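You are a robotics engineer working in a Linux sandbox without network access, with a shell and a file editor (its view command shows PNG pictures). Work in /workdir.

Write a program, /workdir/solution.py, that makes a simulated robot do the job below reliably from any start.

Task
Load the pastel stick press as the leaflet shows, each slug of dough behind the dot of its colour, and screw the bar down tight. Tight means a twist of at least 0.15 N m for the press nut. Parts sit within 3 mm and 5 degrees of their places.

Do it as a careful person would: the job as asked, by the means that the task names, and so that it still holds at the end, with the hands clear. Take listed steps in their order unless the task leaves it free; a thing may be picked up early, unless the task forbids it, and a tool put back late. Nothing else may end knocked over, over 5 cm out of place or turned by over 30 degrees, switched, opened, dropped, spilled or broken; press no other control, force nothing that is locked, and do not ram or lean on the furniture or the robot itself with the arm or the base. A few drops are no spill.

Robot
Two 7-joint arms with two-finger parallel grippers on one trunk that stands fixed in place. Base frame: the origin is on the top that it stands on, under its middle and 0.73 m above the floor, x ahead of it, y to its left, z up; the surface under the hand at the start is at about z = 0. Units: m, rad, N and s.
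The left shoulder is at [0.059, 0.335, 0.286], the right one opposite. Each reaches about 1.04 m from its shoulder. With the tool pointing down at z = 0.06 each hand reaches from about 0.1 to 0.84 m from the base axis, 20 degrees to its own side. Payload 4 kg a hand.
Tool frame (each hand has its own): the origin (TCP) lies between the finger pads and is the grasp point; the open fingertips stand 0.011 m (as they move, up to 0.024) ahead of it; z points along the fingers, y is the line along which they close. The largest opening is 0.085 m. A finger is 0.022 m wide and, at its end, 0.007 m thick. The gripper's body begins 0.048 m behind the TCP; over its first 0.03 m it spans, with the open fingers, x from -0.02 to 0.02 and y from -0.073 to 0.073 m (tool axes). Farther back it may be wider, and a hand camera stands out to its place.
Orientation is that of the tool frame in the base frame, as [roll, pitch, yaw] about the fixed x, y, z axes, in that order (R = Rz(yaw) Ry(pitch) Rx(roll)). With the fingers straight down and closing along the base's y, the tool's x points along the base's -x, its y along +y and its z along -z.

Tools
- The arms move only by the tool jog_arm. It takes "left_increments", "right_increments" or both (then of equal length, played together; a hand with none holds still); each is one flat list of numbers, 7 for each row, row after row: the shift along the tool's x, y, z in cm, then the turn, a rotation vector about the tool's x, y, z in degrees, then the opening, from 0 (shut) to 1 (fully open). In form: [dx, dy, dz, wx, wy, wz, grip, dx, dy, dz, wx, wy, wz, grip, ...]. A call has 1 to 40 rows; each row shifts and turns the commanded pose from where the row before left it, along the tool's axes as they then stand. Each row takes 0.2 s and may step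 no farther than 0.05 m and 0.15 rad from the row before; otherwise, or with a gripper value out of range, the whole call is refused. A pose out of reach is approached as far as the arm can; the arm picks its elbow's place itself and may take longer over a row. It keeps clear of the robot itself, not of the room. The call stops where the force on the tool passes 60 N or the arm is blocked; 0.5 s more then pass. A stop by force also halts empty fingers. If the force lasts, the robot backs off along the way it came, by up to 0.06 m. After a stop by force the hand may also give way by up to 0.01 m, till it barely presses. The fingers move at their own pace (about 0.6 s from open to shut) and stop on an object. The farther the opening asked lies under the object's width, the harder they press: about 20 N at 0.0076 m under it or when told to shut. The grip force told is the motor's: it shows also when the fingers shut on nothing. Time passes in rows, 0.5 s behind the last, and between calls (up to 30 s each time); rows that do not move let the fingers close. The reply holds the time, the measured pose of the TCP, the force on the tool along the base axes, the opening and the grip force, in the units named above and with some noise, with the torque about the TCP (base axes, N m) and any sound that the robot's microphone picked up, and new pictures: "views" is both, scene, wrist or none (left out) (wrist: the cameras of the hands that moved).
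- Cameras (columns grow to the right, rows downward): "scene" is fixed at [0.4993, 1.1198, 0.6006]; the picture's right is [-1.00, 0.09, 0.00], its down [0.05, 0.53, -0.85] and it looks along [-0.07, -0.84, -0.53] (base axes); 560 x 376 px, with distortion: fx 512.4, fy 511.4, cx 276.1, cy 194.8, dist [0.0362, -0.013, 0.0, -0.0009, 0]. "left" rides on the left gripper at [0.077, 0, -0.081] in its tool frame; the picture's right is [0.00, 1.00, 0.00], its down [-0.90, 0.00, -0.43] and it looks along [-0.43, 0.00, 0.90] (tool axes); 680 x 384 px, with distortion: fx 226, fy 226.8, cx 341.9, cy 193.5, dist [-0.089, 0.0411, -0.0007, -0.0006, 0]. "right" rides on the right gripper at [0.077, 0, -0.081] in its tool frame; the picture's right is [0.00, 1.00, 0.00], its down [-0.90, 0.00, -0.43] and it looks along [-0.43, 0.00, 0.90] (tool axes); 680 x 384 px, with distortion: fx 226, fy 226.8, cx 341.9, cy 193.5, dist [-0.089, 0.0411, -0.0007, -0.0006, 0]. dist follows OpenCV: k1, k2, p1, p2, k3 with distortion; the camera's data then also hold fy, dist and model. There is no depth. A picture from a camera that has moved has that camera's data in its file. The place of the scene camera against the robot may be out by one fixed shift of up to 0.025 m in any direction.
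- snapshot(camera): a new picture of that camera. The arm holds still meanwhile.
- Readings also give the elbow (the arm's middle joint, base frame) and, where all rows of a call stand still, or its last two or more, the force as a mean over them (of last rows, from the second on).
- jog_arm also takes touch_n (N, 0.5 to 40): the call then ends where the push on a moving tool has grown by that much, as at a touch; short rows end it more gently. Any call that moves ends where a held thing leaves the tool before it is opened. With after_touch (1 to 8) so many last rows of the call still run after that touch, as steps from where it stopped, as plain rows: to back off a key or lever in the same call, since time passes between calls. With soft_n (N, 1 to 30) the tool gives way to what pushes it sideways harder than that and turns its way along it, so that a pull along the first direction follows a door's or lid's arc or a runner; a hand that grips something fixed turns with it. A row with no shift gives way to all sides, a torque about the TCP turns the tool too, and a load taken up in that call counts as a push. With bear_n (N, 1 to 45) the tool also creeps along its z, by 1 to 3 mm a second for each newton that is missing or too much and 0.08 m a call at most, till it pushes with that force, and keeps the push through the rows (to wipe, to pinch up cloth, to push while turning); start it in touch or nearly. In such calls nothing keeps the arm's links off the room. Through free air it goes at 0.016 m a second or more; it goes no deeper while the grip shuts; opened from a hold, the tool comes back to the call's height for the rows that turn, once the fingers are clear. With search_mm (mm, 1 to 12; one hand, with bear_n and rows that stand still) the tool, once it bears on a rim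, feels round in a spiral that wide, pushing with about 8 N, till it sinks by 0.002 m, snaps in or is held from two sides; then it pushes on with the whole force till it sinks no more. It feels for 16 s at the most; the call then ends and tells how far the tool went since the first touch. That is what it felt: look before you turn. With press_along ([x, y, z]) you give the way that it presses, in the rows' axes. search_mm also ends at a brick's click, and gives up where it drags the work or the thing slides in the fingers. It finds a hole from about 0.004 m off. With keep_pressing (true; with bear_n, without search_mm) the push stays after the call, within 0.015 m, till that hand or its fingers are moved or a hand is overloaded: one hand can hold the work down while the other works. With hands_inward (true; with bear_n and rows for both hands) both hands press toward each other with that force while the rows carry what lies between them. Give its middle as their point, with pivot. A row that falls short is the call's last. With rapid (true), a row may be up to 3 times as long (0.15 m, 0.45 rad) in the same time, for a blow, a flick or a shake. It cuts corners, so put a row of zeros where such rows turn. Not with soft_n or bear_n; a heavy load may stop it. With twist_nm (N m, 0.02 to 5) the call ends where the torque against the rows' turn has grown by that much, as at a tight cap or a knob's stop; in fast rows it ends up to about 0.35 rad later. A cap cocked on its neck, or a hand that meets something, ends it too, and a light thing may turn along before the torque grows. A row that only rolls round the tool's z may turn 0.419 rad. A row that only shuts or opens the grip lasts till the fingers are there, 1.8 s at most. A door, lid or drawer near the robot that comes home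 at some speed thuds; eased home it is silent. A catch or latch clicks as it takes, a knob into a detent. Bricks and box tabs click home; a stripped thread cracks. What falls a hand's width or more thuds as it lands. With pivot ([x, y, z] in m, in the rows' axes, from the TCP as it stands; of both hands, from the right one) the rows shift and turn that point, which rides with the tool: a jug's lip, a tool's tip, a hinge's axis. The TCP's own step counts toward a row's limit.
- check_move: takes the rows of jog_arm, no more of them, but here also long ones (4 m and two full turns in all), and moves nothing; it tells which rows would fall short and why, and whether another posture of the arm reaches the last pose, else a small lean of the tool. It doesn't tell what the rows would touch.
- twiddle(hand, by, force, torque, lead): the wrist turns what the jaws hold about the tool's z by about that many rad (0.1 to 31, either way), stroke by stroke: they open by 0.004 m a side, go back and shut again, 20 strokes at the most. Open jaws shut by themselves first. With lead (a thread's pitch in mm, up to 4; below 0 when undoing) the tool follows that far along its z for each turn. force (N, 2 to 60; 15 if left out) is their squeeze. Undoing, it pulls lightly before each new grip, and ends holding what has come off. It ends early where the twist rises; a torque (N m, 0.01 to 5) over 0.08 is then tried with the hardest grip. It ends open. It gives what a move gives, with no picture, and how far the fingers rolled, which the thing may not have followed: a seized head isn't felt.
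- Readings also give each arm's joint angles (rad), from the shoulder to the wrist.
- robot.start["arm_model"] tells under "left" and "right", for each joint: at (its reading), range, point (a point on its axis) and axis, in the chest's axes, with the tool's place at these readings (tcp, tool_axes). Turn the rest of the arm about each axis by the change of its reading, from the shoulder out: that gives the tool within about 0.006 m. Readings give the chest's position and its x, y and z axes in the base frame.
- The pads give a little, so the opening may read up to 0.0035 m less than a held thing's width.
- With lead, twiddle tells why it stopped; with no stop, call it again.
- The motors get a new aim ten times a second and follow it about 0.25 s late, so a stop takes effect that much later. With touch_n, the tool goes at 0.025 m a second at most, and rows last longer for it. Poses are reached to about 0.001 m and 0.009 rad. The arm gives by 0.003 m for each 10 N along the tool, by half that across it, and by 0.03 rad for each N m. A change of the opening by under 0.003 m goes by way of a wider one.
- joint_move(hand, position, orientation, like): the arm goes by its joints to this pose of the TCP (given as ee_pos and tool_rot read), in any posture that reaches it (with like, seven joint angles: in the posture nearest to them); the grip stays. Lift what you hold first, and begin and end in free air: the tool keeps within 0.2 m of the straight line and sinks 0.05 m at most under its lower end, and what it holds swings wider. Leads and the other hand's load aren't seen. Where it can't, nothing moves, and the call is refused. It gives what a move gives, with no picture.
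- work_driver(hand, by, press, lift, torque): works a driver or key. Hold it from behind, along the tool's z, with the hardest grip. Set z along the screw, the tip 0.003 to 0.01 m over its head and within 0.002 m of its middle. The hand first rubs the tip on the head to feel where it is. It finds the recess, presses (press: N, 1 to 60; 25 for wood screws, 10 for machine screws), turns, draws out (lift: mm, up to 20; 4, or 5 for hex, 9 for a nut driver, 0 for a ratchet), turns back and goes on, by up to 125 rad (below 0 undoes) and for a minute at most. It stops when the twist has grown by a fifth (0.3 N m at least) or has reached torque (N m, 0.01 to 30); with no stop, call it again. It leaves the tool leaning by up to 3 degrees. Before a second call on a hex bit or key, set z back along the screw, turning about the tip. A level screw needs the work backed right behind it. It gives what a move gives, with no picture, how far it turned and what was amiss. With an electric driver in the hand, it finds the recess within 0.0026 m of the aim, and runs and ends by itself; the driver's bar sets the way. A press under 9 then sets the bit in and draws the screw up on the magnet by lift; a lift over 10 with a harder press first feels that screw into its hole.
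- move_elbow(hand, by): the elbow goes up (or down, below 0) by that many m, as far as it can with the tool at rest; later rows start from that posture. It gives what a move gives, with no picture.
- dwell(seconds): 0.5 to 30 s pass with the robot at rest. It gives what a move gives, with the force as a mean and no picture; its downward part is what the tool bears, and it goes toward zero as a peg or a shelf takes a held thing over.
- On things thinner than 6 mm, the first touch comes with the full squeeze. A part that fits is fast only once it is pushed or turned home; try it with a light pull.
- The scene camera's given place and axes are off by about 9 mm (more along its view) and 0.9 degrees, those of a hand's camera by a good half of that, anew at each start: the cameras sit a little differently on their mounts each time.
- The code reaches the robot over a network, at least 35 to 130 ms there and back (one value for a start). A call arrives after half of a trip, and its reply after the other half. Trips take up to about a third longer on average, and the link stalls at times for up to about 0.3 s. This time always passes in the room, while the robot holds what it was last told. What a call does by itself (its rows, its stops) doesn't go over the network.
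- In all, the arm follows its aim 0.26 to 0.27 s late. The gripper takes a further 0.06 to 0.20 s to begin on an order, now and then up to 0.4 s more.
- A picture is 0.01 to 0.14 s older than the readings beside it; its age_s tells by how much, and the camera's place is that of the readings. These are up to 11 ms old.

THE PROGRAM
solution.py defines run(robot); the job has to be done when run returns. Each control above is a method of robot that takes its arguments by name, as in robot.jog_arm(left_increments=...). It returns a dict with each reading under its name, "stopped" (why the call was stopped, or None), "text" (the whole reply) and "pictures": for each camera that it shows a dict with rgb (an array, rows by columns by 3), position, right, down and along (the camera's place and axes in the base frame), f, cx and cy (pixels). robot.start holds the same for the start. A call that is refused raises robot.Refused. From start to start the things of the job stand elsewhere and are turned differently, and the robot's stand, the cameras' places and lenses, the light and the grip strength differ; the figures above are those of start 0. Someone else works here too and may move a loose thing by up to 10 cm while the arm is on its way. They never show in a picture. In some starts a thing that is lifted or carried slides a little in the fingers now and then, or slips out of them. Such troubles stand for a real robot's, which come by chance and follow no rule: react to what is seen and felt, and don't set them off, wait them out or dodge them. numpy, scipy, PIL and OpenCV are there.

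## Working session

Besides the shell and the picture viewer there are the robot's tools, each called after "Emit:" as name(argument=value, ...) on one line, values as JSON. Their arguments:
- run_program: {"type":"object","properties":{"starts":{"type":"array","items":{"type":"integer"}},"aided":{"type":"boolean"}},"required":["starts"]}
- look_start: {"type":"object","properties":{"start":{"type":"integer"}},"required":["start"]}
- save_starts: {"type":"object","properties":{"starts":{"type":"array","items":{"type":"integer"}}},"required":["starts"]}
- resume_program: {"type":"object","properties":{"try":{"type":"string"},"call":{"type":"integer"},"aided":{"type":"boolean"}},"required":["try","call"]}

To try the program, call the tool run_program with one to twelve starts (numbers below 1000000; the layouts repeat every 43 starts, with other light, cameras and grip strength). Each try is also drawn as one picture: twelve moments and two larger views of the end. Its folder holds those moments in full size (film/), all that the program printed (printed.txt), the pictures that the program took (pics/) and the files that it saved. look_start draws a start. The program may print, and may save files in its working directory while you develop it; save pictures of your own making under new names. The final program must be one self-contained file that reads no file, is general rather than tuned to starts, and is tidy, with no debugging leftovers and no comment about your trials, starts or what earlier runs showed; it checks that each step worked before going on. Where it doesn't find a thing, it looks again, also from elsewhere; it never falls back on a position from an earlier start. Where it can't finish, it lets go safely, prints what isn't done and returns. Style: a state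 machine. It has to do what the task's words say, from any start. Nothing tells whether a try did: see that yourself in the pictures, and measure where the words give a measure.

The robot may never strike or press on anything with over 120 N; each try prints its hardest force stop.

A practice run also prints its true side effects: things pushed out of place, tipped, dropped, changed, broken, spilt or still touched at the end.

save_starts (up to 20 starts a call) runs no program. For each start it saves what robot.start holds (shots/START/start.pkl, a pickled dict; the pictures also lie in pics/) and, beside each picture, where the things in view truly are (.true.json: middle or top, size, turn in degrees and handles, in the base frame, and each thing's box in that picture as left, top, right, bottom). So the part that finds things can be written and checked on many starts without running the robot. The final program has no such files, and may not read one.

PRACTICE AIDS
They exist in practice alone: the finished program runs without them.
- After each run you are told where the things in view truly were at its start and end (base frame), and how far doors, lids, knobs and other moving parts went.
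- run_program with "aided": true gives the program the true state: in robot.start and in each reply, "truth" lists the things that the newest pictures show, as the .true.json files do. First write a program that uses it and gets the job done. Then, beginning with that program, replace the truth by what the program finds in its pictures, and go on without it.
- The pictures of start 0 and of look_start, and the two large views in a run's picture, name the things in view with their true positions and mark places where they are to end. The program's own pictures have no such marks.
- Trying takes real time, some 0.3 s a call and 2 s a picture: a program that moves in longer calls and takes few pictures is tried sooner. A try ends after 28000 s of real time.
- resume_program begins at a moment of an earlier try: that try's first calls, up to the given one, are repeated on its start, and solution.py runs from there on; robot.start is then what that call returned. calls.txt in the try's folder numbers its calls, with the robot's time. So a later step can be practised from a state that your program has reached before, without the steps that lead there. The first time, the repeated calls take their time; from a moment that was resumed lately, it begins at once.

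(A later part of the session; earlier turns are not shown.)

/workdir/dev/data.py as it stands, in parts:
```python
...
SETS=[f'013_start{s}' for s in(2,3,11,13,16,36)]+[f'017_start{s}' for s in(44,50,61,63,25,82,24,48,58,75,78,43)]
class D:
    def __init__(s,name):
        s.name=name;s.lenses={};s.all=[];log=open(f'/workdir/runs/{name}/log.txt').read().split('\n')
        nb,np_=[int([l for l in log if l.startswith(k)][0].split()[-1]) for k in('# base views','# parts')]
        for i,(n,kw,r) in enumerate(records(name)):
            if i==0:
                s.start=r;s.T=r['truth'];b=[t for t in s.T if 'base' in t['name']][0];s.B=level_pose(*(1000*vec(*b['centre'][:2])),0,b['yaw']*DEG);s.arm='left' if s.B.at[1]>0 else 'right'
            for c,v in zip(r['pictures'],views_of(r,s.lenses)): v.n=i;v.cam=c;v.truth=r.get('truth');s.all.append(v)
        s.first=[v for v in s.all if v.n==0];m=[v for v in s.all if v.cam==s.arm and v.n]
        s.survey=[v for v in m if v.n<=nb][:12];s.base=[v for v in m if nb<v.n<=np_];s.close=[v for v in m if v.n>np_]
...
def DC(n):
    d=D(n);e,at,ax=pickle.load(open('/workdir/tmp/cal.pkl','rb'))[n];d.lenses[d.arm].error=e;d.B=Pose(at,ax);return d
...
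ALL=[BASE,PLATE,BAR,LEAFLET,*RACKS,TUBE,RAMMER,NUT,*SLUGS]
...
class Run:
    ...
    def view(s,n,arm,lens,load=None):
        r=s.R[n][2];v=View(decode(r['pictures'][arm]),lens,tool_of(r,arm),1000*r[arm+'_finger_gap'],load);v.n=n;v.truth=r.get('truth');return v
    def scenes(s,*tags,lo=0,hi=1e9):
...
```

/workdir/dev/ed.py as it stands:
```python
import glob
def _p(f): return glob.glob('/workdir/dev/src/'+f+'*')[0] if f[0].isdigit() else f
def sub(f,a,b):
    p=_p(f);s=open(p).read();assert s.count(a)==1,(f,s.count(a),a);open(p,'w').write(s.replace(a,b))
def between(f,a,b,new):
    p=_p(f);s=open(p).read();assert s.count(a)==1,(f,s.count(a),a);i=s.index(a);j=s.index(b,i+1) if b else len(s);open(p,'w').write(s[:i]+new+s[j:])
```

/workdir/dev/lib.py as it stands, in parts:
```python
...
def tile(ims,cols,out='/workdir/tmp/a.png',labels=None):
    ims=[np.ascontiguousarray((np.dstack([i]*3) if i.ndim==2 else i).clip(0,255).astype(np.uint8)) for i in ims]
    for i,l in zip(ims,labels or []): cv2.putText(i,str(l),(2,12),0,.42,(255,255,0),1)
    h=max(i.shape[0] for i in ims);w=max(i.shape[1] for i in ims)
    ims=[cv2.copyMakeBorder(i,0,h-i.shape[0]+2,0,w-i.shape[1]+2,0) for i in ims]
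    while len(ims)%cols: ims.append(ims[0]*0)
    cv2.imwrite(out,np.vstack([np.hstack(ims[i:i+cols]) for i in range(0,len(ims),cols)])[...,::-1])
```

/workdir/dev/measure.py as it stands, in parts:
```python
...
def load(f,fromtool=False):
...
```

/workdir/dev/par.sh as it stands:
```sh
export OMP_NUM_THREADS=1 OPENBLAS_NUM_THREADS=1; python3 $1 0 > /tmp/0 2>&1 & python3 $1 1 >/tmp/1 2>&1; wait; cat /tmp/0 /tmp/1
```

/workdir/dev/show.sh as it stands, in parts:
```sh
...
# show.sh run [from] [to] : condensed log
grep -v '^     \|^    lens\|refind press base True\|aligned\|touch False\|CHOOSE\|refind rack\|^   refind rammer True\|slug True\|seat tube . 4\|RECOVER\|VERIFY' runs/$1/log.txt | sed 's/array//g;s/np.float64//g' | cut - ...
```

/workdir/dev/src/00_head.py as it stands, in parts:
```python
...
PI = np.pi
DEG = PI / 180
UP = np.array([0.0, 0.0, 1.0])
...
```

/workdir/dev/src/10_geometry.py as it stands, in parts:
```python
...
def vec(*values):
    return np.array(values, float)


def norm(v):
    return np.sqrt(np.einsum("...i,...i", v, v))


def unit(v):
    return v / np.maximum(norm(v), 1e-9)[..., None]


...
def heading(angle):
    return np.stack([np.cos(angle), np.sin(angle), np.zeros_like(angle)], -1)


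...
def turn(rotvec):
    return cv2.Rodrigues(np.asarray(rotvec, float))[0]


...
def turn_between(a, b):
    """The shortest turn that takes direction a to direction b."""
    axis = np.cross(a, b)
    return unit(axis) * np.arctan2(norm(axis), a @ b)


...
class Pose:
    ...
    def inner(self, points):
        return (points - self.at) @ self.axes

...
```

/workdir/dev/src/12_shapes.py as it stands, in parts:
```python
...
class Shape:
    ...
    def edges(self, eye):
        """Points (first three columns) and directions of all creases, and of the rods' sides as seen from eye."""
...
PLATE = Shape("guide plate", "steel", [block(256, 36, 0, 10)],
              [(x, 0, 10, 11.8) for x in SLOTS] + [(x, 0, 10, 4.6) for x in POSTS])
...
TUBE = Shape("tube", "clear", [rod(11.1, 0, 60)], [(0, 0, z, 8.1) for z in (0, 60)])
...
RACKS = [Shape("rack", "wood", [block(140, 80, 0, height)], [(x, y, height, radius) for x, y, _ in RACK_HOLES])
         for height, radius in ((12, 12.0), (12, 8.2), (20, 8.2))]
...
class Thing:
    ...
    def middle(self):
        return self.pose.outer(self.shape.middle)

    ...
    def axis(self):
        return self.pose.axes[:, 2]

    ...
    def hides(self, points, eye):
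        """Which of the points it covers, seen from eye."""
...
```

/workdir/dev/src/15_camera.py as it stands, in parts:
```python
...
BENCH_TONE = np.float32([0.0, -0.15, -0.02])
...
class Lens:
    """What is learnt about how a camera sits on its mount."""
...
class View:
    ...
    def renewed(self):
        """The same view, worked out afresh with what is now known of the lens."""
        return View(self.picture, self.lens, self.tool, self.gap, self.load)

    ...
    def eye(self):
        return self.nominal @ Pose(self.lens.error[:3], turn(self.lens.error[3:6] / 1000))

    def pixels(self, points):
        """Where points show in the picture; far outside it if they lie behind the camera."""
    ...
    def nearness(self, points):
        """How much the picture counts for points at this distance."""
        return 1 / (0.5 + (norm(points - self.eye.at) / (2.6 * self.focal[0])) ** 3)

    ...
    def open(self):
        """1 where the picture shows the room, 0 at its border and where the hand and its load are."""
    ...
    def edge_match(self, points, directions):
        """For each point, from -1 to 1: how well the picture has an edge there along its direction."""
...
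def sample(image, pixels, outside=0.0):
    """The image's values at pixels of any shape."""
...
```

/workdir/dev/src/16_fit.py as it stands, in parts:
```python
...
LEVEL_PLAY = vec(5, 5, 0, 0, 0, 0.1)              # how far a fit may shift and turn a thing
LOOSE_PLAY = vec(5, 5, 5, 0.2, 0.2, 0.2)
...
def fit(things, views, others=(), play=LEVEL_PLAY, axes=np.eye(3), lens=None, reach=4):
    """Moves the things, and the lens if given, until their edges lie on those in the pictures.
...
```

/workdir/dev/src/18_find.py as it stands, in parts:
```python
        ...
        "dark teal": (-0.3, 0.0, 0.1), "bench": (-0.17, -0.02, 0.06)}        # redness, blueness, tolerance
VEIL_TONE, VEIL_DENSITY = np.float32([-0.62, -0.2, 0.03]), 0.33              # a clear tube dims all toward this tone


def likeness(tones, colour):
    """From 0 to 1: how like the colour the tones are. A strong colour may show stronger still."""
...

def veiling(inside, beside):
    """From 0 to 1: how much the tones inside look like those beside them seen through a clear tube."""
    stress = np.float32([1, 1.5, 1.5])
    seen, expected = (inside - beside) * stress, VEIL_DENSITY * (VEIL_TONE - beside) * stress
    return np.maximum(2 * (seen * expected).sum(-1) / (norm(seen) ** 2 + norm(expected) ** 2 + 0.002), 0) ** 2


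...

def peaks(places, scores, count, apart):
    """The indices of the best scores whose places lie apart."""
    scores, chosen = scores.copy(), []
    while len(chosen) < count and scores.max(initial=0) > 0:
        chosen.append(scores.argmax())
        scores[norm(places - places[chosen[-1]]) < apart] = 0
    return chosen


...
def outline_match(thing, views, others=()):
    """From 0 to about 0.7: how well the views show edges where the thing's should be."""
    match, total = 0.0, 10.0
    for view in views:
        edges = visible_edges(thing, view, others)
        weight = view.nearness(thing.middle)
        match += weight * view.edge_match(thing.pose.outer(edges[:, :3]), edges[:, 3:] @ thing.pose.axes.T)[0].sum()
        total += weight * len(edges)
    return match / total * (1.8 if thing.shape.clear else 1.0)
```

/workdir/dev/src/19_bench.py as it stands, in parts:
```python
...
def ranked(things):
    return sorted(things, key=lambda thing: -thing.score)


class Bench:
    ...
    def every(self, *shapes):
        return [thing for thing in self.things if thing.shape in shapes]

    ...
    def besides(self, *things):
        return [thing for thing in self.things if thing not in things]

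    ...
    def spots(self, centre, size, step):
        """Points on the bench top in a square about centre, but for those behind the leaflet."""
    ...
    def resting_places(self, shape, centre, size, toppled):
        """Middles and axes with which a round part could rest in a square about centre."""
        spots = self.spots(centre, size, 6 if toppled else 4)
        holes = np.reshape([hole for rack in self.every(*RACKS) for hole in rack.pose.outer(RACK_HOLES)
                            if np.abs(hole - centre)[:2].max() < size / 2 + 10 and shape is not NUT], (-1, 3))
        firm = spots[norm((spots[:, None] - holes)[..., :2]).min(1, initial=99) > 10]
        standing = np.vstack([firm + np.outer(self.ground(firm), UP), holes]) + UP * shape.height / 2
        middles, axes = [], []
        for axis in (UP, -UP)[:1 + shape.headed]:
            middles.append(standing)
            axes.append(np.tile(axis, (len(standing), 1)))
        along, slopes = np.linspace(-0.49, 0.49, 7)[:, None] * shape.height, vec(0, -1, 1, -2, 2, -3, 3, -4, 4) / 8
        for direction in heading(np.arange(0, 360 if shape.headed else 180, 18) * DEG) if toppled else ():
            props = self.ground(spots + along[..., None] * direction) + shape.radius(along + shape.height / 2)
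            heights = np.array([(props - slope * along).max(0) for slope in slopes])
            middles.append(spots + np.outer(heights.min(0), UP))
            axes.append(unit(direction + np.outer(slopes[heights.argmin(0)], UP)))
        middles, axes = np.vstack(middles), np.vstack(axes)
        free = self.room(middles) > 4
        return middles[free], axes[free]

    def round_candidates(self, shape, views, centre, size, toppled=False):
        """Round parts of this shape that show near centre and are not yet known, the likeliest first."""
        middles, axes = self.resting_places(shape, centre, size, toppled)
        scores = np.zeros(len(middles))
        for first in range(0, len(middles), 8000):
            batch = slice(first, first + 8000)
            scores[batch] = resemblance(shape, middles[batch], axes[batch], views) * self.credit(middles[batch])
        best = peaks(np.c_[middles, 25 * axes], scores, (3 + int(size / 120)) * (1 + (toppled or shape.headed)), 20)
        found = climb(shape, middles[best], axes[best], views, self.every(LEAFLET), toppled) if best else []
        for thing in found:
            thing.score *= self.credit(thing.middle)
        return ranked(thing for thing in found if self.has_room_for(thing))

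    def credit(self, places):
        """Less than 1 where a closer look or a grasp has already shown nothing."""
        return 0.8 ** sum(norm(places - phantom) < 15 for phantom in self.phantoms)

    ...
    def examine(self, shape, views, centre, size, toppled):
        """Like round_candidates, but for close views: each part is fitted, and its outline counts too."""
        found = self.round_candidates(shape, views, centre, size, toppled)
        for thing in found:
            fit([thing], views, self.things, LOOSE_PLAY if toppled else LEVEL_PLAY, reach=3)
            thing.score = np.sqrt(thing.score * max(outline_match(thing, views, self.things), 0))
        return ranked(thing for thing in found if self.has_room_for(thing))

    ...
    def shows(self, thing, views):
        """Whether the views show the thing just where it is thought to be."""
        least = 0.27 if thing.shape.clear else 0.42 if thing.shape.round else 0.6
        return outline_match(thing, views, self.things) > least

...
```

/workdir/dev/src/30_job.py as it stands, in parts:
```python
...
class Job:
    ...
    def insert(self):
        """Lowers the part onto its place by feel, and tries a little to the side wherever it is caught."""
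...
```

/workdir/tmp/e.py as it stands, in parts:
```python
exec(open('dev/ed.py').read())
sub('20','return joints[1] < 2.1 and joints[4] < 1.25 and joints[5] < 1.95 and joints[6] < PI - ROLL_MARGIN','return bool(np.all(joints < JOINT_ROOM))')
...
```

View /workdir/tmp/a.png

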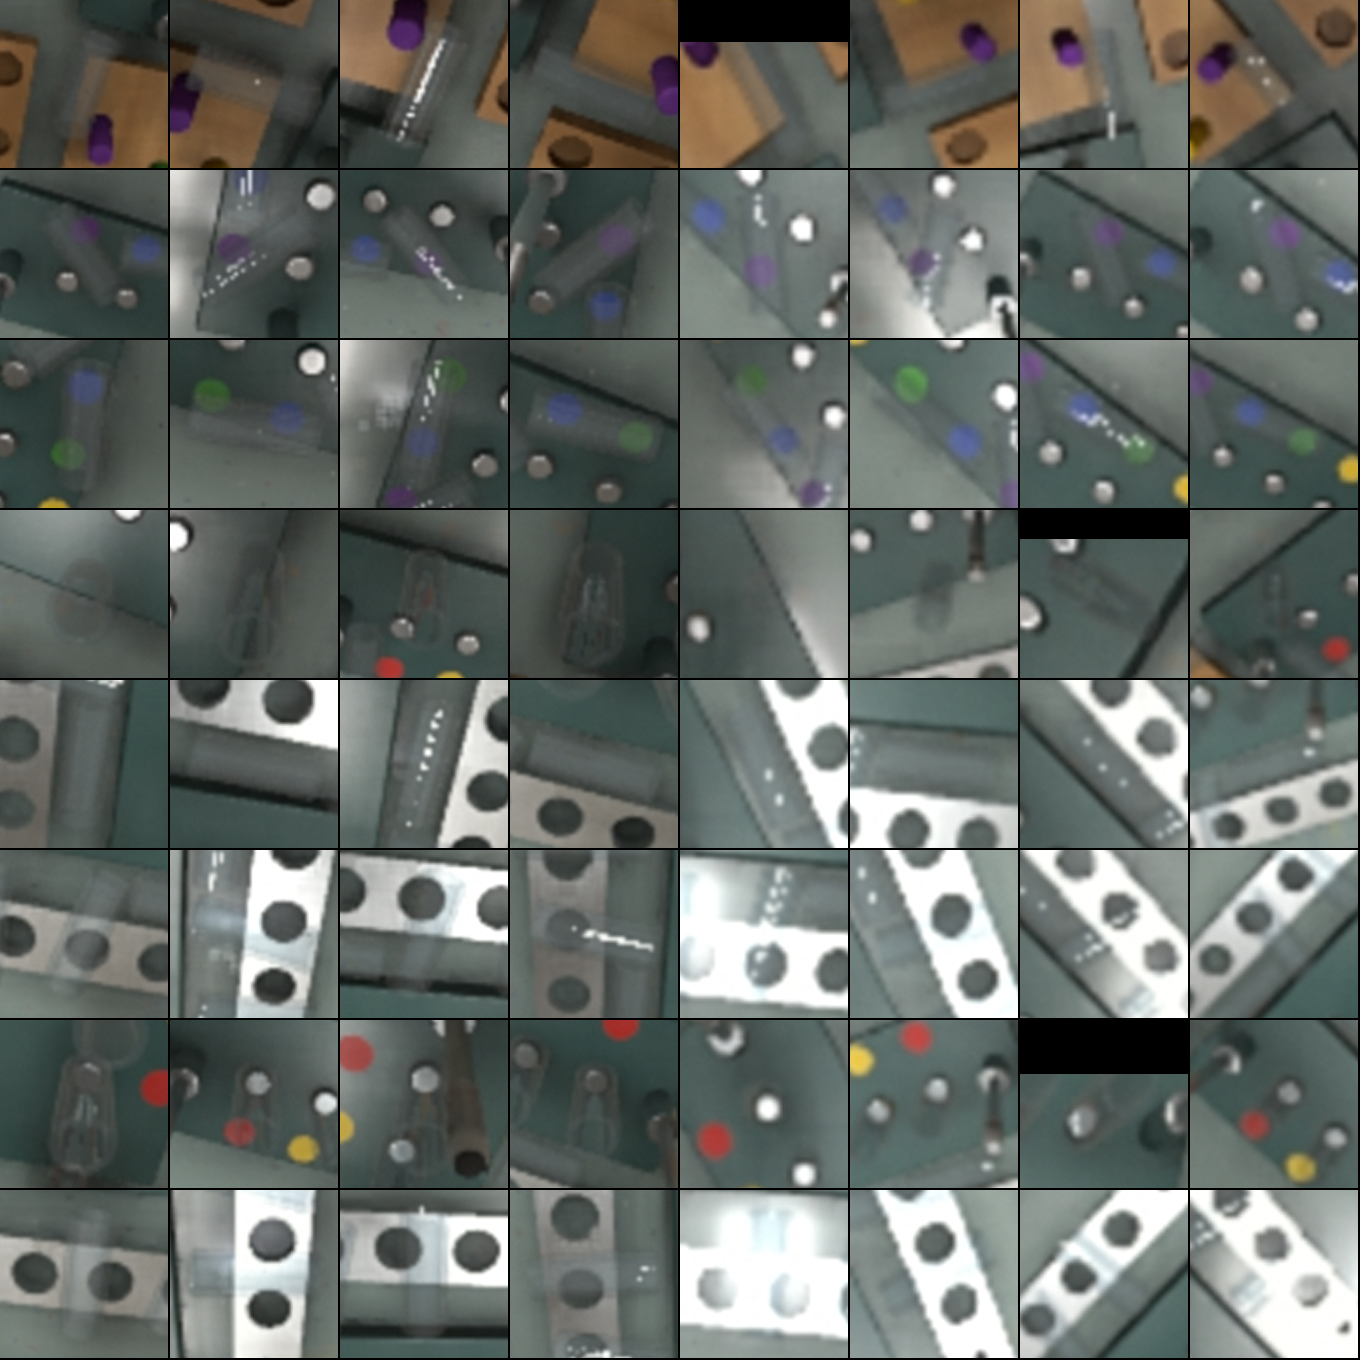

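```bash
cd /workdir && mkdir -p tmp/tv
cat > dev/tv.py <<'E'
from data import *
RUNS=SETS+sorted(os.path.basename(d) for d in glob.glob('/workdir/runs/02[0-3]_start*'))
def tubes_of(truth,k='tube'):
    out=[]
    for t in truth or []:
        if k in t['name']:
            c=1000*vec(*t['centre']);tilt=t['tilt']
            out.append((c,UP if min(tilt,180-tilt)<4 else heading((t['yaw']+90)*DEG) if abs(tilt-90)<4 else None))
    return out
def all_views(n):
    """generator of calibrated views of the working arm with .truth"""
    if n in SETS:
        d=DC(n)
        for v in d.all:
            if v.cam==d.arm and v.n: w=v.renewed();w.truth=v.truth;w.n=v.n;yield w
        return
    R=Run(n);arm=R.S[0]['arm'];lens=Lens([d['lens'] for d in R.S if d['arm']==arm][-1]);loads={i:l for d in R.S for i,l in d['views']}
    for i,(_,_,r) in enumerate(R.R):
        if i and isinstance(r,dict) and arm in r['pictures']:
            l=loads.get(i);yield R.view(i,arm,lens,l and Thing(ALL[l[0]],Pose(l[1],l[2])))
def outline(c,a,v,r=11.0,h=30,rng=None,ns=8,ne=4):
    sight=unit(v.eye.at-c);side=unit(np.cross(a,sight));near=np.cross(side,a);P=[];N=[];K=[]
    for w in(-1,1):
        t=rng.uniform(-.88,.88,ns)[:,None];P.append(c+w*r*side+t*h*a);N.append(np.c_[np.tile(a,(ns,1)),np.tile(w*side,(ns,1))]);K+=[0]*ns
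        e=c+w*h*a;out=-near*np.sign(w*a@(v.eye.at-e));p=rng.uniform(35,145,ne)[:,None]*DEG
        P.append(e+r*(np.cos(p)*side+np.sin(p)*out));N.append(np.c_[np.cos(p)*out-np.sin(p)*side,np.tile(w*a,(ne,1))]);K+=[1]*ne
    P,N=np.vstack(P),np.vstack(N);px=v.pixels(P);n=unit(v.pixels(P+N[:,:3])-px)[:,::-1]*(1,-1)
    return px,n*np.sign((n*(v.pixels(P+N[:,3:])-px)).sum(1))[:,None],np.array(K)
AC,AL=np.arange(-7,7.1,1.0),np.arange(-4.5,4.6,1.5)
def patches(v,px,n):
    t=n[:,::-1]*(1,-1);return sample(v.tones,px[:,None,None]+AC[:,None,None]*n[:,None,None]+AL[:,None]*t[:,None,None]).astype(np.float16)
E
cat > tmp/t1.py <<'E'
import sys;sys.path.insert(0,'dev')
from tv import *
cv2.setNumThreads(1)
for n in RUNS[int(sys.argv[1])::2]:
    rng=np.random.default_rng(0);X=[];M=[]
    for v in all_views(n):
        T=[(c,a) for c,a in tubes_of(v.truth) if a is not None and c[2]<50]
        base=[1000*vec(*t['centre']) for t in v.truth or [] if 'slug' in t['name'] and t['centre'][2]>.04 and t['centre'][2]<.044]
        if v.load and v.load.shape is PLATE or (base and not n.startswith('023')): break
        for c,a in T:
            d=norm(c-v.eye.at)
            if d>560: continue
            px,nn,k=outline(c,a,v,rng=rng,**({'ns':3,'ne':2} if a[2]>.5 else {}));ok=np.min([sample(v.open,px+s*nn) for s in(-8,8)],0)>.99
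            if ok.any(): X.append(patches(v,px[ok],nn[ok]));M+=[(1,kk,a[2],d,c[2]) for kk in k[ok]]
        px=rng.uniform((10,10),(670,330),(600,2));g=sample(v.grain,px);ang=rng.uniform(0,2*PI,600);st=norm(g)
        al=np.arange(600)>=30;ang[al]=(np.arctan2(g[:,1],g[:,0])/2+PI*rng.integers(0,2,600)+rng.normal(0,.12,600))[al];nn=heading(ang)[:,:2]
        ok=(~al|(rng.random(600)<.6*st**3))&(np.min([sample(v.open,px+s*nn) for s in(-8,8)],0)>.99)
        for c,a in tubes_of(v.truth): ok&=norm(px-v.pixels(c))>36*226/max(v.eye.inner(c)[2],50)
        if ok.any(): X.append(patches(v,px[ok],nn[ok]));M+=[(0,k,0,0,0) for k in al[ok]]
    X=np.concatenate(X);M=np.array(M,np.float32);np.savez(f'tmp/tv/{n}.npz',X=X,M=M);print(n,len(X),(M[:,0]==1).sum(),((M[:,0]==1)&(M[:,2]<.5)).sum(),end='; ',flush=True)
E
time sh dev/par.sh tmp/t1.py
```

```text
013_start2 2561 609 0; 013_start11 2212 505 0; 013_start16 2075 565 0; 017_start44 4188 1094 0; 017_start61 2953 749 0; 017_start25 3511 866 0; 017_start24 4299 950 0; 017_start58 2558 552 0; 017_start78 3941 1137 0; 020_start0 5412 1466 0; 020_start3 11506 3548 0; 021_start0 26373 9879 1906; 021_start18 15209 5008 1724; 021_start25 26153 9553 2985; 021_start5 9964 3465 1278; 022_start1 4776 1361 0; 022_start36 9790 3397 697; 022_start5 4399 1102 0; 022_start7 4607 1413 0; 023_start12 14252 7021 5113; 023_start17 9872 3330 1356; 023_start21 15260 8276 7658; 023_start23 11718 5024 3481; 023_start27 4538 1958 920; 023_start9 13457 6472 5253; 013_start3 2543 593 0; 013_start13 2715 737 0; 013_start36 4069 1113 0; 017_start50 3045 880 0; 017_start63 3455 1047 0; 017_start82 3992 1181 0; 017_start48 2091 619 0; 017_start75 3511 986 0; 017_start43 4681 1193 0; 020_start10 5615 1502 0; 020_start7 5358 1522 0; 021_start10 9458 2825 0; 021_start24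 8858 2860 655; 021_start3 27345 11050 3741; 021_start7 9464 3295 406; 022_start24 8241 2273 0; 022_start4 5311 1442 0; 022_start6 5514 1970 0; 022_start8 5530 1472 0; 023_start14 8709 2377 0; 023_start19 13085 6404 5100; 023_start22 10738 3844 2482; 023_start26 4636 2027 1074; 023_start28 10499 3742 1404; 
real	1m54.829s
user	3m15.387s
sys	0m15.868s
```

```bash
cd /workdir && cat > dev/mlp.py <<'E'
import numpy as np
def train(F,y,w,H,steps=6000,lr=.01,seed=0,wd=1e-5,H2=0):
    rng=np.random.default_rng(seed);dims=[F.shape[1],H]+[H2]*(H2>0)+[1];P=[]
    for a,b in zip(dims,dims[1:]): P+=[np.float32(rng.normal(0,a**-.5,(a,b))),np.zeros(b,np.float32)]
    m=[p*0 for p in P];s=[p*0 for p in P];I=rng.choice(len(F),(steps,512),p=w/w.sum())
    for t,i in enumerate(I):
        A=[F[i]]
        for k in range(0,len(P),2): z=A[-1]@P[k]+P[k+1];A.append(np.maximum(z,0))
        d=(1/(1+np.exp(-z.clip(-30,30)))-y[i,None])/512;G=[]
        for k in range(len(P)-2,-1,-2): G=[A[k//2].T@d+wd*P[k],d.sum(0)]+G;d=d@P[k].T*(A[k//2]>0)
        for p,g,a,b in zip(P,G,m,s): a+=.1*(g-a);b+=.01*(g*g-b);p-=lr*min(1,2*(1-t/steps))*a/(np.sqrt(b/(1-.99**(t+1)))+1e-7)
    return P
def ev(P,F):
    for k in range(0,len(P),2): z=F@P[k]+P[k+1];F=np.maximum(z,0)
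    return z[:,0]
E
cat > tmp/t2.py <<'E'
import sys;sys.path.insert(0,'dev')
from tv import *
from mlp import *
def sq(x,s): return np.arcsinh(x/s)/2
def feats(X,kind):
    X=X.astype(np.float32);cols=kind.get('cols',[0,1,2,3,4,5,6]);X=X[:,:,cols];p=X.mean(2);rows=kind['rows'];cr=kind['cr']
    F=[sq(np.diff(p[:,rows,0],axis=1),.01),sq(np.diff(p[:,cr,1:],axis=1),.02).reshape(len(p),-1),2*(p[:,kind['ab']]-BENCH_TONE).reshape(len(p),-1)*np.tile([1,3,3],len(kind['ab']))]
    if kind.get('sd'):
        a,b=kind['sd'];d=X[:,a]-X[:,b];F.append(sq(np.abs(d-d.mean(1,keepdims=True)).mean(1),.005))
    return np.hstack(F).astype(np.float32)
K={'full':dict(rows=list(range(15)),cr=[0,2,4,6,8,10,12,14],ab=[5,9],sd=(6,8)),
 'a':dict(rows=[0,2,4,6,7,8,10,12,14],cr=[0,4,7,10,14],ab=[4],sd=(6,8)),
 'b':dict(rows=[1,4,6,7,8,10,13],cr=[1,4,10,13],ab=[4],sd=(6,8),cols=[0,2,4,6]),
 'c':dict(rows=[2,4,6,8,10,12],cr=[2,4,6,8,10,12],ab=[4],sd=(6,8),cols=[0,2,4,6]),
 'd':dict(rows=[2,4,6,8,10,12],cr=[2,4,6,8,10,12],ab=[4],cols=[0,2,4,6]),
 'e':dict(rows=[3,6,8,11],cr=[3,6,8,11],ab=[3],sd=(6,8),cols=[0,2,4,6]),
 'f':dict(rows=[1,4,6,8,11],cr=[1,4,6,8,11],ab=[4],sd=(6,8),cols=[1,3,5])}
for name,H,H2 in [[('full',64,32),('a',16,0),('c',16,0),('c',8,0),('e',12,0)],[('full',16,0),('b',16,0),('d',16,0),('f',12,0),('c',12,6)]][int(sys.argv[1])]:
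    F=[];M=[];te=[];W=[]
    for i,n in enumerate(RUNS):
        d=np.load(f'tmp/tv/{n}.npz');F.append(feats(d['X'],K[name]));M.append(d['M']);te+=[i%4==1]*len(M[-1]);W+=[len(M[-1])**-.7]*len(M[-1])
    F=np.vstack(F);M=np.vstack(M);te=np.array(te);y=M[:,0];w=np.array(W);w[y==1]*=w[y==0].sum()/w[y==1].sum()
    P=train(F[~te],y[~te],w[~te],H,H2=H2,steps=8000);z=ev(P,F);L=np.logaddexp(0,-z*(2*y-1));th=np.percentile(z[te&(y==0)],95)
    print(name,F.shape[1],H,H2,'loss',np.average(L[~te],weights=w[~te]).round(3),np.average(L[te],weights=w[te]).round(3),'tpr@5',[(z[te&(y==1)&(M[:,1]==k)&(M[:,2]==u)]>th).mean().round(2) for u in(1,0) for k in(0,1)],flush=True)
E
time sh dev/par.sh tmp/t2.py | sed 's/np.float64//g'
```

```text
full 37 64 32 loss 0.068 0.099 tpr@5 [(0.99), (0.96), (0.98), (0.97)]
a 22 16 0 loss 0.154 0.158 tpr@5 [(0.95), (0.88), (0.97), (0.95)]
c 21 16 0 loss 0.168 0.177 tpr@5 [(0.93), (0.85), (0.94), (0.92)]
c 21 8 0 loss 0.259 0.27 tpr@5 [(0.81), (0.69), (0.86), (0.84)]
e 15 12 0 loss 0.184 0.193 tpr@5 [(0.91), (0.83), (0.93), (0.91)]
full 37 16 0 loss 0.155 0.17 tpr@5 [(0.94), (0.88), (0.95), (0.93)]
b 18 16 0 loss 0.169 0.175 tpr@5 [(0.93), (0.86), (0.93), (0.93)]
d 18 16 0 loss 0.18 0.185 tpr@5 [(0.92), (0.85), (0.93), (0.91)]
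f 18 12 0 loss 0.185 0.191 tpr@5 [(0.92), (0.84), (0.93), (0.92)]
c 21 12 6 loss 0.158 0.167 tpr@5 [(0.93), (0.87), (0.96), (0.94)]
real	0m31.652s
user	0m51.552s
sys	0m1.587s
```

```bash
cd /workdir && cat > tmp/e1.py <<'E'
exec(open('dev/ed.py').read())
sub('18','VEIL_TONE, VEIL_DENSITY = np.float32([-0.62, -0.2, 0.03]), 0.33              # a clear tube dims all toward this tone\n','''
# A small network that tells the faint edge of clear plastic from other edges. Each row is one unit:
# its weights for the traits that edge_traits gives, its bias, and its weight in the answer.
VEIL_NET = np.float32([
    [0]]) / 20
''')
between('18','def veiling(','def peaks(','''def edge_traits(view, pixels, outward):
    """How the tones step across an edge at each pixel, how unevenly they do so along it, and the tones inside."""
    across, along = np.float32([-4, -1, 1, 4])[:, None, None, None], np.float32([-4.5, -1.5, 1.5, 4.5])[:, None, None]
    tones = sample(view.tones, pixels + along * outward[:, ::-1] * np.float32([1, -1]) + across * outward)
    steps = np.diff(tones, axis=0)
    means = steps.mean(1)
    unevenness = np.abs(steps[1] - means[1]).mean(0)
    return np.hstack([*np.arcsinh(means * np.float32([100, 50, 50])) / 2, np.arcsinh(200 * unevenness) / 2,
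                      (tones[0].mean(0) - BENCH_TONE) * np.float32([2, 6, 6])])


def veil_match(view, points, directions, outward):
    """For each point, from 0 to 1: how much it looks like the edge of a clear thing; and whether it shows."""
    pixels = view.pixels(points)
    shown = sample(view.open, pixels) > 0.99
    points, pixels, match = points[shown], pixels[shown], np.zeros(shown.shape)
    if len(points):
        normals = unit(view.pixels(points + directions[shown]) - pixels)[:, ::-1] * np.float32([1, -1])
        normals *= np.sign((normals * (view.pixels(points + outward[shown]) - pixels)).sum(-1, keepdims=True))
        units = np.maximum(edge_traits(view, pixels, normals) @ VEIL_NET[:, :-2].T + VEIL_NET[:, -2], 0)
        match[shown] = 0.5 + 0.5 * np.tanh(units @ VEIL_NET[:, -1] / 3)
    return match, shown


def facing(middles, axes, view):
    """Of rods at these places: the directions to their side and to their near face, as the view has them."""
    side = unit(np.cross(axes, np.float32(view.eye.at) - middles))
    return side, np.cross(side, axes)


def tube_outline(middles, axes, view, brief):
    """Points on the two sides and, unless brief, the two ends of each tube, their directions and their ways out."""
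    middles, axes = np.float32(middles[:, None]), np.float32(axes[:, None])
    side, near = facing(middles, axes, view)
    spread = np.float32([0] if brief else [-0.75, -0.25, 0.25, 0.75])[:, None]
    radius, half = float(TUBE.width / 2), float(TUBE.height / 2)
    pieces = [(middles + way * radius * side + spread * half * axes, axes, way * side) for way in (-1, 1)]
    for way in () if brief else (-1, 1):
        end = middles + way * half * axes
        out = near * np.sign(way * (axes * (end - np.float32(view.eye.at))).sum(-1, keepdims=True))
        pieces.append((end + radius * (np.sin(spread) * side + np.cos(spread) * out),
                       np.cos(spread) * side - np.sin(spread) * out, way * axes))
    return np.stack([np.broadcast_arrays(*piece) for piece in pieces], 1)


def round_evidence(shape, middles, axes, view, brief):
    """For a round part at each of many places: how well each of its traits matches the view, and how much shows."""
    if shape.clear:
        match, shown = veil_match(view, *tube_outline(middles, axes, view, brief))
        return match.sum(-1) / np.maximum(shown.sum(-1), 1), shown.mean(-1)
    if brief:
        pixels = view.pixels(np.float32(middles[None]))
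        return likeness(sample(view.tones, pixels), shape.colour), sample(view.open, pixels)
    middles, axes = np.float32(middles[:, None]), np.float32(axes[:, None])
    side, near = facing(middles, axes, view)
    near *= np.sign((axes * (view.eye.at - middles)).sum(-1, keepdims=True))
    heights = vec(0.15, 0.33, 0.5, 0.72, 0.88) * shape.height
    radii = np.float32(shape.radius(heights))[:, None]
    spine = middles + np.float32(heights - shape.height / 2)[:, None] * axes
    half = np.float32(shape.height / 2) * axes

    def tones(points):
        return sample(view.tones, view.pixels(points))

    (left, shown_left), (right, shown_right) = (view.edge_match(spine + way * radii * side, axes) for way in (-1, 1))
    outline = (0.3 * np.minimum(left, right) + 0.12 * (left + right)).mean(1)
    cos, sin = (np.float32(f(vec(50, 75, 105, 130) * DEG))[:, None] for f in (np.cos, np.sin))
    for end, radius, out in ((middles - half, radii[0], near), (middles + half, radii[-1], -near)):
        outline += 0.23 * view.edge_match(end + radius * (cos * side + sin * out), cos * out - sin * side)[0].mean(1)
    colour = sum(likeness(tones(spine + way * radii * side), shape.colour) for way in (-0.55, 0.55)).mean(1) / 2
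    if shape.colour == "steel":
        beside = np.minimum(*(tones(spine + way * (radii + 5) * side) for way in (-1, 1)))
        gleam = tones(np.concatenate([spine, middles + half], 1))[..., 0].max(1) - beside[..., 0].mean(1)
        colour *= np.clip(0.5 + 3 * gleam, 0.2, 1.2)
    return np.array([outline, colour]), (shown_left * shown_right).mean(1)


def resemblance(shape, middles, axes, views, screens=(), brief=False):
    """From 0 to about 0.8: how well the views agree on a round part at each of these places."""
    traits, total = 0.0, 0.3
    for view in views:
        evidence, shown = round_evidence(shape, middles, axes, view, brief)
        weight = shown * view.nearness(middles)
        for screen in screens:
            weight *= ~screen.hides(middles, view.eye.at)
        traits, total = traits + weight * evidence, total + weight
    return np.prod(np.maximum(traits + 0.1 * shape.clear, 0) / total, 0) ** (1 / len(traits))


''')
sub('18','''    match, total = 0.0, 10.0
''','''    if thing.shape.clear:
        return resemblance(thing.shape, thing.middle[None], thing.axis[None], views)[0]
    match, total = 0.0, 10.0
''')
sub('18','return match / total * (1.8 if thing.shape.clear else 1.0)','return match / total')
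between('19','        scores = np.zeros(len(middles))','        best = peaks(np.c_','''        for brief, kept in ((True, 3000 + len(middles) // 20), (False, 1000)):
            scores = np.concatenate([resemblance(shape, middles[batch], axes[batch], views, brief=brief)
                                     for batch in np.array_split(np.arange(len(middles)), 1 + len(middles) // 4000)])
            order = np.argsort(-scores * self.credit(middles))[:kept]
            middles, axes, scores = middles[order], axes[order], scores[order] * self.credit(middles[order])
''')
sub('19','spots = self.spots(centre, size, 6 if toppled else 4)','spots = self.spots(centre, size, 3 + toppled + (not shape.clear))')
sub('19','''            fit([thing], views, self.things, LOOSE_PLAY if toppled else LEVEL_PLAY, reach=3)
            thing.score =''','''            if not shape.clear:
                fit([thing], views, self.things, LOOSE_PLAY if toppled else LEVEL_PLAY, reach=3)
                thing.score =''')
E
cp -r dev/src tmp/src_old; python3 tmp/e1.py; cat > tmp/t3.py <<'E'
import sys;sys.path.insert(0,'dev')
from tv import *
from mlp import *
exec(open('dev/ed.py').read())
def feats(X):
    tones=np.float32(X[:,[3,6,8,11]][:,:,::2]).transpose(1,2,0,3)
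    steps=np.diff(tones,axis=0);means=steps.mean(1);un=np.abs(steps[1]-means[1]).mean(0)
    return np.hstack([*np.arcsinh(means*np.float32([100,50,50]))/2,np.arcsinh(200*un)/2,(tones[0].mean(0)-BENCH_TONE)*np.float32([2,6,6])])
F=[];M=[];W=[]
for i,f in enumerate(sorted(glob.glob('tmp/tv/*.npz'))):
    d=np.load(f);F.append(feats(d['X']));M.append(d['M']);W+=[len(M[-1])**-.7*(.5 if 'hard' in f else 1)]*len(M[-1])
F=np.vstack(F);M=np.vstack(M);y=M[:,0];w=np.array(W);w[y==1]*=.6*w[y==0].sum()/w[y==1].sum()
loss=lambda z:np.average(np.logaddexp(0,-z*(2*y-1)),weights=w)
P=min((train(F,y,w,23,steps=25000,seed=s,wd=2e-5) for s in range(3)),key=lambda P:loss(ev(P,F)))
T=np.rint(20*np.vstack([np.c_[P[0].T,P[1],P[2]],np.r_[np.zeros(15),1,P[3]]])).astype(int)
print(loss(ev(P,F)),loss(np.maximum(F@T[:,:-2].T+T[:,-2],0)@T[:,-1]/400))
between('18','VEIL_NET = np','\n\n\ndef likeness','VEIL_NET = np.float32([\n'+',\n'.join('    ['+', '.join(f'{x:4d}' for x in r)+']' for r in T)+']) / 20')
E
time python3 tmp/t3.py; sed -n 1,40p dev/src/18*
```

```text
0.14476692103213626 0.14642742560533728
HUES = {"red": (0.95, -0.07, 0.3), "yellow": (0.09, -1.15, 0.25), "green": (-0.64, -0.72, 0.25),
        "blue": (-0.45, 0.64, 0.25), "purple": (0.43, 0.74, 0.25), "brass": (0.14, -0.77, 0.17),
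        "wood": (0.17, -0.4, 0.12), "steel": (-0.02, -0.03, 0.08), "paper": (-0.02, -0.05, 0.07),
        "dark teal": (-0.3, 0.0, 0.1), "bench": (-0.17, -0.02, 0.06)}        # redness, blueness, tolerance

# A small network that tells the faint edge of clear plastic from other edges. Each row is one unit:
# its weights for the traits that edge_traits gives, its bias, and its weight in the answer.
VEIL_NET = np.float32([
    [   1,   -8,    6,   -2,  -10,   16,   -1,    4,   19,  -41,  -28,  -14,    7,   16,   -7,   48,  -27],
    [   1,   17,    8,   45,    0,    8,  -38,  -13,    2,    4,    8,  -11,    8,   12,  -11,    2,   24],
    [   2,    6,  -10,    4,   12,   15,   -4,   11,   -1,  -21,  -29,  -25,   35,   30,  -15,    1,   32],
    [  -3,    8,   42,   -4,   -5,   89,    0,    8,   41,    3,    0,    6,   -5,    2,  -18,   -5,   44],
    [   0,    7,  -34,   -1,   -5,   19,    0,    5,   -3,    1,    2,   -6,   -1,  -27,   99,    0,   45],
    [   1,  -13,    3,    3,  -45,   14,   -1,   10,   -8,   -5,  -17,   30,  -25,   18,   24,   16,  -21],
    [   5,  -13,  -14,  -49,    5,    0,    9,   -5,    3,   -2,   -2,  -11,  -11,    4,    1,  -55,  -29],
    [  -1,  -23,   13,    5,  -29,    5,    1,    0,    0,    0,  -29,   -1,  -17,  -57,   12,   40,   31],
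    [  -5,   -9,   -5,   54,   -1,  -16,   -9,   -6,   -6,    2,   -6,  -23,   -2,   -5,    8,  -56,  -53],
    [  -6,   -9,   15,   32,    1,  -18,   -8,   -8,    6,   -8,  -19,  -20,    2,  -24,   41,   -3,   31],
    [  28,   45,  -18,  -11,  -22,    1,  -13,   -6,  -11,    9,   -5,   10,   -5,    7,   -3,  -15,   18],
    [   2,   -5,   -9,   -3,    1,    4,    2,    0,   -2,   -2,    6,  -10,   -8,   16,  103,    9,   37],
    [  -5,    2,   -7,   -1,   15,  -26,  -16,  -10,   -8,  -28,   -3,    6,    9,  -32,  -27,   24,  -20],
    [  -3,   44,  -45,   -3,    9,  -25,    3,  -14,   21,    3,  -11,  -19,    9,  -13,    9,    9,   23],
    [  -2,    8,   51,    0,   -3,   67,   -2,   -1,   33,    6,   -5,  -32,   -9,   -3,  -24,   25,  -38],
    [   7,    9,    1,   -5,   -1,    1,    2,    0,   -1,    3,    1,  -14,   56,   -1,    7,   58,  -25],
    [   6,    8,   -1,    3,    9,   -6,    8,   -5,   -9,  -16,  -21,   -1,  -49,  -38,   12,  -22,  -31],
    [  -5,   -5,    3,   -3,   -4,   29,   -2,   -5,   11,    2,   -7,  -21,    0,  -63,   62,   13,  -45],
    [   3,   56,  -46,    0,    1,  -11,    1,   -6,   11,    6,    2,  -12,    9,  -17,   13,  -30,  -35],
    [   4,   -7,  -21,    0,    6,    0,   -2,    0,    5,   -4,   -7,    7,  -10,    7,  105,  -18,  -63],
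    [   4,  -16,   -7,   -8,  -44,   17,   -1,  -11,   13,  -25,  -25,  -22,  -21,    6,   -9,   13,   27],
    [  -5,    2,  -18,    2,   15,   77,    0,   14,   10,    7,   -5,    6,  -14,    3,  -19,    4,  -24],
    [  12,   34,   11,   21,  -17,    9,  -29,   -7,   -3,   12,    9,  -10,   -8,   31,   -4,  -39,  -30],
    [   0,    0,    0,    0,    0,    0,    0,    0,    0,    0,    0,    0,    0,    0,    0,   20,   13]]) / 20


def likeness(tones, colour):
    """From 0 to 1: how like the colour the tones are. A strong colour may show stronger still."""
    redness, blueness, tolerance = HUES[colour]
    hues = tones[..., 1:]
    if (strength := float(np.hypot(redness, blueness))) > 0.6:
        hues = hues * (strength / np.maximum(norm(hues), strength))[..., None]
real	0m27.015s
user	0m27.036s
sys	0m0.690s
```

```bash
cd /workdir && cat >> dev/tv.py <<'E'
def union(views,k='tube'):
    T=[]
    for v in views[::-1]:
        for c,a in tubes_of(v.truth,k):
            if all(norm(c-x)>12 for x,_ in T): T.append((c,a))
    return T
def calibrated(R,o):
    o.lens.error=[d['lens'] for d in R.S if d['arm']==o.arm][-1];return o
def with_flats(R,o):
    """bench of a 'stock' scene with what the following snapshot knew, but no loose tubes"""
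    o2=next(R.scenes('changes',lo=0)) if 0 else None
    i=[k for k,d in enumerate(R.S) if d['tag']=='stock' and d['views'][-1][0]==o.n][0]
    if i+1<len(R.S): o.bench.things=[Thing(ALL[t[0]],Pose(t[1],t[2]),t[3]) for t in R.S[i+1]['things'] if ALL[t[0]] is not TUBE]
    else: o.bench.things=[Thing(ALL[t[0]],Pose(t[1],t[2]),t[3]) for t in R.S[i-1]['things'] if ALL[t[0]] is not TUBE]
    o.bench.seated={};return o
E
cat > tmp/t4.py <<'E'
import sys;sys.path.insert(0,'dev')
from tv import *
cv2.setNumThreads(1)
for n in [r for r in RUNS if r[:3] in('023','021')][int(sys.argv[1])::2]:
    R=Run(n)
    for k,o in enumerate(R.scenes('stock')):
        if k>1: break
        o=with_flats(R,o);b=o.bench;T=union(o.views);c=np.mean([t.middle for t in b.every(*RACKS)],0);t0=time.time()
        F=b.round_candidates(TUBE,o.views,c,1200);t1=time.time()
        if k: F+=b.round_candidates(TUBE,o.views,c,1200,True)
        tr=[max([f.score for f in F if norm(f.middle-x)<8],default=0) for x,_ in T];fa=[f.score for f in ranked(F) if all(norm(f.middle-x)>35 for x,_ in T)][:3]
        print(n,k,'true',np.sort(tr),'false',np.array(fa),'miss',[(x,a is not None and round(resemblance(TUBE,x[None],a[None],o.views)[0],2)) for (x,a),s in zip(T,tr) if s<.3],round(t1-t0),round(time.time()-t1),flush=True)
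E
time sh dev/par.sh tmp/t4.py | sed 's/np.float64//g;s/array//g'
```

```text
021_start0 0 true [0.65 0.82 0.84 0.89 0.91] false [0.6  0.6  0.55] miss [] 2 0
021_start0 1 true [0.67 0.77 0.82 0.82 0.89] false [0.63 0.61 0.61] miss [] 2 12
021_start18 0 true [0.65 0.73 0.81 0.85 0.86] false [0.54 0.51 0.49] miss [] 3 0
021_start18 1 true [0.   0.67 0.74 0.85 0.87] false [0.59 0.59 0.55] miss [(([741., 521.,  19.]), False)] 2 12
021_start25 0 true [0.7  0.78 0.79 0.89 0.9 ] false [0.54 0.53 0.51] miss [] 2 0
021_start25 1 true [0.7  0.79 0.81 0.84 0.91] false [0.6  0.55 0.54] miss [] 2 13
021_start5 0 true [0.69 0.82 0.9  0.93 0.94] false [0.52 0.5  0.49] miss [] 3 0
021_start5 1 true [0.71 0.85 0.88 0.89 0.95] false [0.58 0.51 0.51] miss [] 3 17
023_start12 0 true [0.59 0.61 0.78 0.83 0.85] false [0.52 0.52 0.5 ] miss [] 3 0
023_start12 1 true [0.79 0.79 0.79 0.8  0.83] false [0.53 0.49 0.46] miss [] 2 17
023_start17 0 true [0.8  0.91 0.91 0.91 0.94] false [0.57 0.55 0.54] miss [] 2 0
023_start17 1 true [0.   0.72 0.79 0.87 0.87] false [0.58 0.57 0.56] miss [(([511., -74.,  11.]), (0.76))] 2 14
023_start21 0 true [0.6  0.65 0.8  0.84 0.86] false [0.53 0.51 0.47] miss [] 2 0
023_start21 1 true [0.62 0.71 0.75 0.85 0.87] false [0.68 0.68 0.68] miss [] 2 14
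023_start23 0 true [0.66 0.87 0.87 0.87 0.91] false [0.59 0.58 0.54] miss [] 3 0
023_start23 1 true [0.84 0.87 0.91 0.92 0.95] false [0.69] miss [] 3 17
023_start27 0 true [0.84 0.84 0.87 0.88 0.9 ] false [0.54 0.52 0.52] miss [] 2 0
023_start27 1 true [0.82 0.83 0.88 0.93 0.93] false [0.57 0.52 0.49] miss [] 2 15
023_start9 0 true [0.57 0.79 0.83 0.86 0.88] false [0.56 0.55 0.52] miss [] 3 0
023_start9 1 true [0.64 0.74 0.84 0.86 0.9 ] false [0.62 0.6  0.56] miss [] 2 19
021_start10 0 true [0.78 0.82 0.87 0.88 0.9 ] false [0.5  0.5  0.49] miss [] 2 0
021_start10 1 true [0.8  0.83 0.88 0.89 0.9 ] false [0.66 0.58 0.55] miss [] 2 14
021_start24 0 true [0.6  0.76 0.84 0.86 0.88] false [0.53 0.52 0.51] miss [] 2 0
021_start24 1 true [0.62 0.81 0.82 0.87 0.89] false [0.56 0.55 0.54] miss [] 2 12
021_start3 0 true [0.83 0.85 0.91 0.92 0.93] false [0.54 0.51 0.51] miss [] 2 0
021_start3 1 true [0.86 0.91 0.91 0.93 0.93] false [0.61 0.6  0.59] miss [] 2 15
021_start7 0 true [0.86 0.86 0.87 0.87 0.89] false [0.58 0.55 0.54] miss [] 2 0
021_start7 1 true [0.82 0.82 0.86 0.88 0.88] false [0.62 0.62 0.57] miss [] 3 17
023_start14 0 true [0.77 0.79 0.84 0.86 0.86] false [0.52 0.49 0.48] miss [] 3 0
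023_start14 1 true [0.77 0.77 0.83 0.85 0.9 ] false [0.53 0.49 0.48] miss [] 3 16
023_start19 0 true [0.87 0.91 0.91 0.91 0.91] false [0.56 0.53 0.52] miss [] 3 0
023_start19 1 true [0.   0.81 0.88 0.9  0.94] false [0.78 0.7  0.61] miss [(([640., 499.,  10.]), (0.81))] 2 16
023_start22 0 true [0.74 0.75 0.77 0.78 0.81] false [0.53 0.53 0.52] miss [] 3 0
023_start22 1 true [0.   0.77 0.78 0.86 0.86] false [0.55 0.53 0.53] miss [(([505., 667.,  11.]), (0.91))] 2 15
023_start26 0 true [0.84 0.87 0.87 0.89 0.9 ] false [0.51 0.49 0.49] miss [] 2 0
023_start26 1 true [0.81 0.81 0.89 0.91 0.92] false [0.52 0.51] miss [] 2 14
023_start28 0 true [0.79 0.82 0.83 0.89 0.9 ] false [0.58 0.56 0.54] miss [] 2 0
023_start28 1 true [0.73 0.82 0.83 0.83 0.84] false [0.6  0.59 0.57] miss [] 2 13
real	3m21.190s
user	6m6.925s
sys	0m5.020s
```

```bash
cd /workdir
cat > tmp/t5.py <<'E'
import sys;sys.path.insert(0,'dev')
from tv import *
cv2.setNumThreads(1)
TAG=os.environ.get('TAG','a')
for n in [r for r in RUNS if r[:2]=='02'][int(sys.argv[1])::2]:
    R=Run(n);X=[];M=[];rng=np.random.default_rng(1)
    for k,o in enumerate(R.scenes('stock')):
        if k>1: break
        if o.step and 'tube' not in o.step: continue
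        o=calibrated(R,with_flats(R,o));b=o.bench;T=union(o.views);c=np.mean([t.middle for t in b.every(*RACKS)],0)
        b.things+=[Thing(TUBE,Pose(x-30*a,turn(turn_between(UP,a+1e-6)))) for x,a in T if a is not None]
        F=b.round_candidates(TUBE,o.views,c,1000,k>0)
        for f in [f for f in F if all(norm(f.middle-x)>50 for x,_ in T)][:12]:
            for v in o.views:
                if norm(v.eye.at-f.middle)>560: continue
                px,nn,kk=outline(f.middle,f.axis,v,rng=rng,ns=4,ne=3);ok=np.min([sample(v.open,px+s*nn) for s in(-5,5)],0)>.99
                for x,a in T: ok&=np.min([norm(px-v.pixels(x+s*(UP if a is None else a))) for s in(-22,0,22)],0)>19*226/max(v.eye.inner(x)[2],50)
                if ok.any(): X.append(patches(v,px[ok],nn[ok]));M+=[(0,2,0,0,0)]*ok.sum()
        for x,a in T:
            for v in o.views if a is not None else ():
                if norm(v.eye.at-x)>560: continue
                px,nn,kk=outline(x,a,v,rng=rng,ns=4,ne=2);px=px+nn*(rng.uniform(2.5,6,len(px))*rng.choice([-1,1],len(px)))[:,None];ok=np.min([sample(v.open,px+s*nn) for s in(-5,5)],0)>.99
                if ok.any(): X.append(patches(v,px[ok],nn[ok]));M+=[(0,3,0,0,0)]*ok.sum()
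    np.savez(f'tmp/tv/hard{TAG}_{n}.npz',X=np.concatenate(X),M=np.float32(M));print(len(M),end=' ',flush=True)
E
cat > tmp/t6.py <<'E'
import sys;sys.path.insert(0,'dev')
from tv import *
cv2.setNumThreads(1)
E=[];ims=[];lab=[]
for n in [r for r in RUNS if r[:3]=='023'][int(sys.argv[1])::2]:
    R=Run(n);out=[];fa=[]
    for o in R.scenes('circuit'):
        b=o.bench;b.things=b.besides(*b.every(TUBE));b.seated={};T=union(o.views);c=o.part.middle;me=[(x,a) for x,a in T if norm(x-c)<25]
        b.things+=[Thing(TUBE,Pose(x-30*a,turn(turn_between(UP,a+1e-6)))) for x,a in T if a is not None and norm(x-c)>=25]
        F=b.examine(TUBE,o.views,c+vec(7,-5,0),60,True)
        if not me: fa.append(round(F[0].score,2) if F else 0);continue
        x,a=me[0]
        if not F: out.append(f'NONE{x}');continue
        f=F[0];e=f.middle-x;al=e@f.axis;ac=norm(e-al*f.axis);an=np.nan if a is None else np.arcsin(min(1,norm(np.cross(a,f.axis))))/DEG
        E.append((abs(al),ac,an));out.append(f'{f.score:.2f}'+(f'({x} {al:.0f} {ac:.1f} {an:.0f} v{len(o.views)})' if ac>2 or abs(al)>3 or an>6 or f.score<.6 else ''))
    print(n,*out,'false',fa)
print(np.nanpercentile(E,[50,90],axis=0))
E
time sh dev/par.sh tmp/t5.py; python3 tmp/t3.py; time sh dev/par.sh tmp/t6.py | sed 's/np.float64//g'
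```

```text
1982 2179 3561 2360 2673 2024 2097 2672 1633 2260 3013 1849 2474 2405 3158 2819 1751 2091 2691 2055 3159 3294 1966 1832 1491 2155 2633 2448 2169 2229 2778 0.20971852254888051 0.21078653477089
023_start12 0.64 0.79 0.79 0.79 0.79([499. 315.  21.] -1 2.0 6 v4) 0.81 false [(0.35), (0.39)]
023_start17 0.71 0.77([ 552. -632.   24.] 1 2.4 1 v4) 0.73 0.77 0.78 0.76 false [(0.3), (0.38)]
023_start21 0.61([722. 602.  30.] -1 2.7 7 v4) 0.65 0.72 0.78 0.81 0.82 false [(0.33), (0.38)]
023_start23 0.71 0.87 0.91 0.89 0.75 0.82 false [(0.37), (0.31)]
023_start27 0.75 false []
023_start9 0.60([757. 566.  30.] 1 0.3 1 v4) 0.77 0.82([397. 388.  26.] -1 1.0 7 v4) 0.77 0.77 0.81 false [(0.33), (0.36)]
[[0.79 0.97 1.43]
 [1.44 1.95 4.75]]
023_start14 0.70 0.79 0.74 0.78 0.76 0.71 false [(0.38), (0.3)]
023_start19 0.70 0.79 0.85 0.80 0.85 0.86 false [(0.29), (0.43)]
023_start22 0.73 0.73 0.87 0.69 0.70 0.84 false [(0.35), (0.28)]
023_start26 0.82 false []
023_start28 0.81 0.67 0.83 0.79 0.86 0.86 false [(0.36), (0.33)]
[[0.76 0.61 1.41]
 [1.31 0.98 2.51]]
real	3m24.799s
user	6m16.794s
sys	0m4.856s

real	0m20.920s
user	0m35.726s
sys	0m1.113s
```

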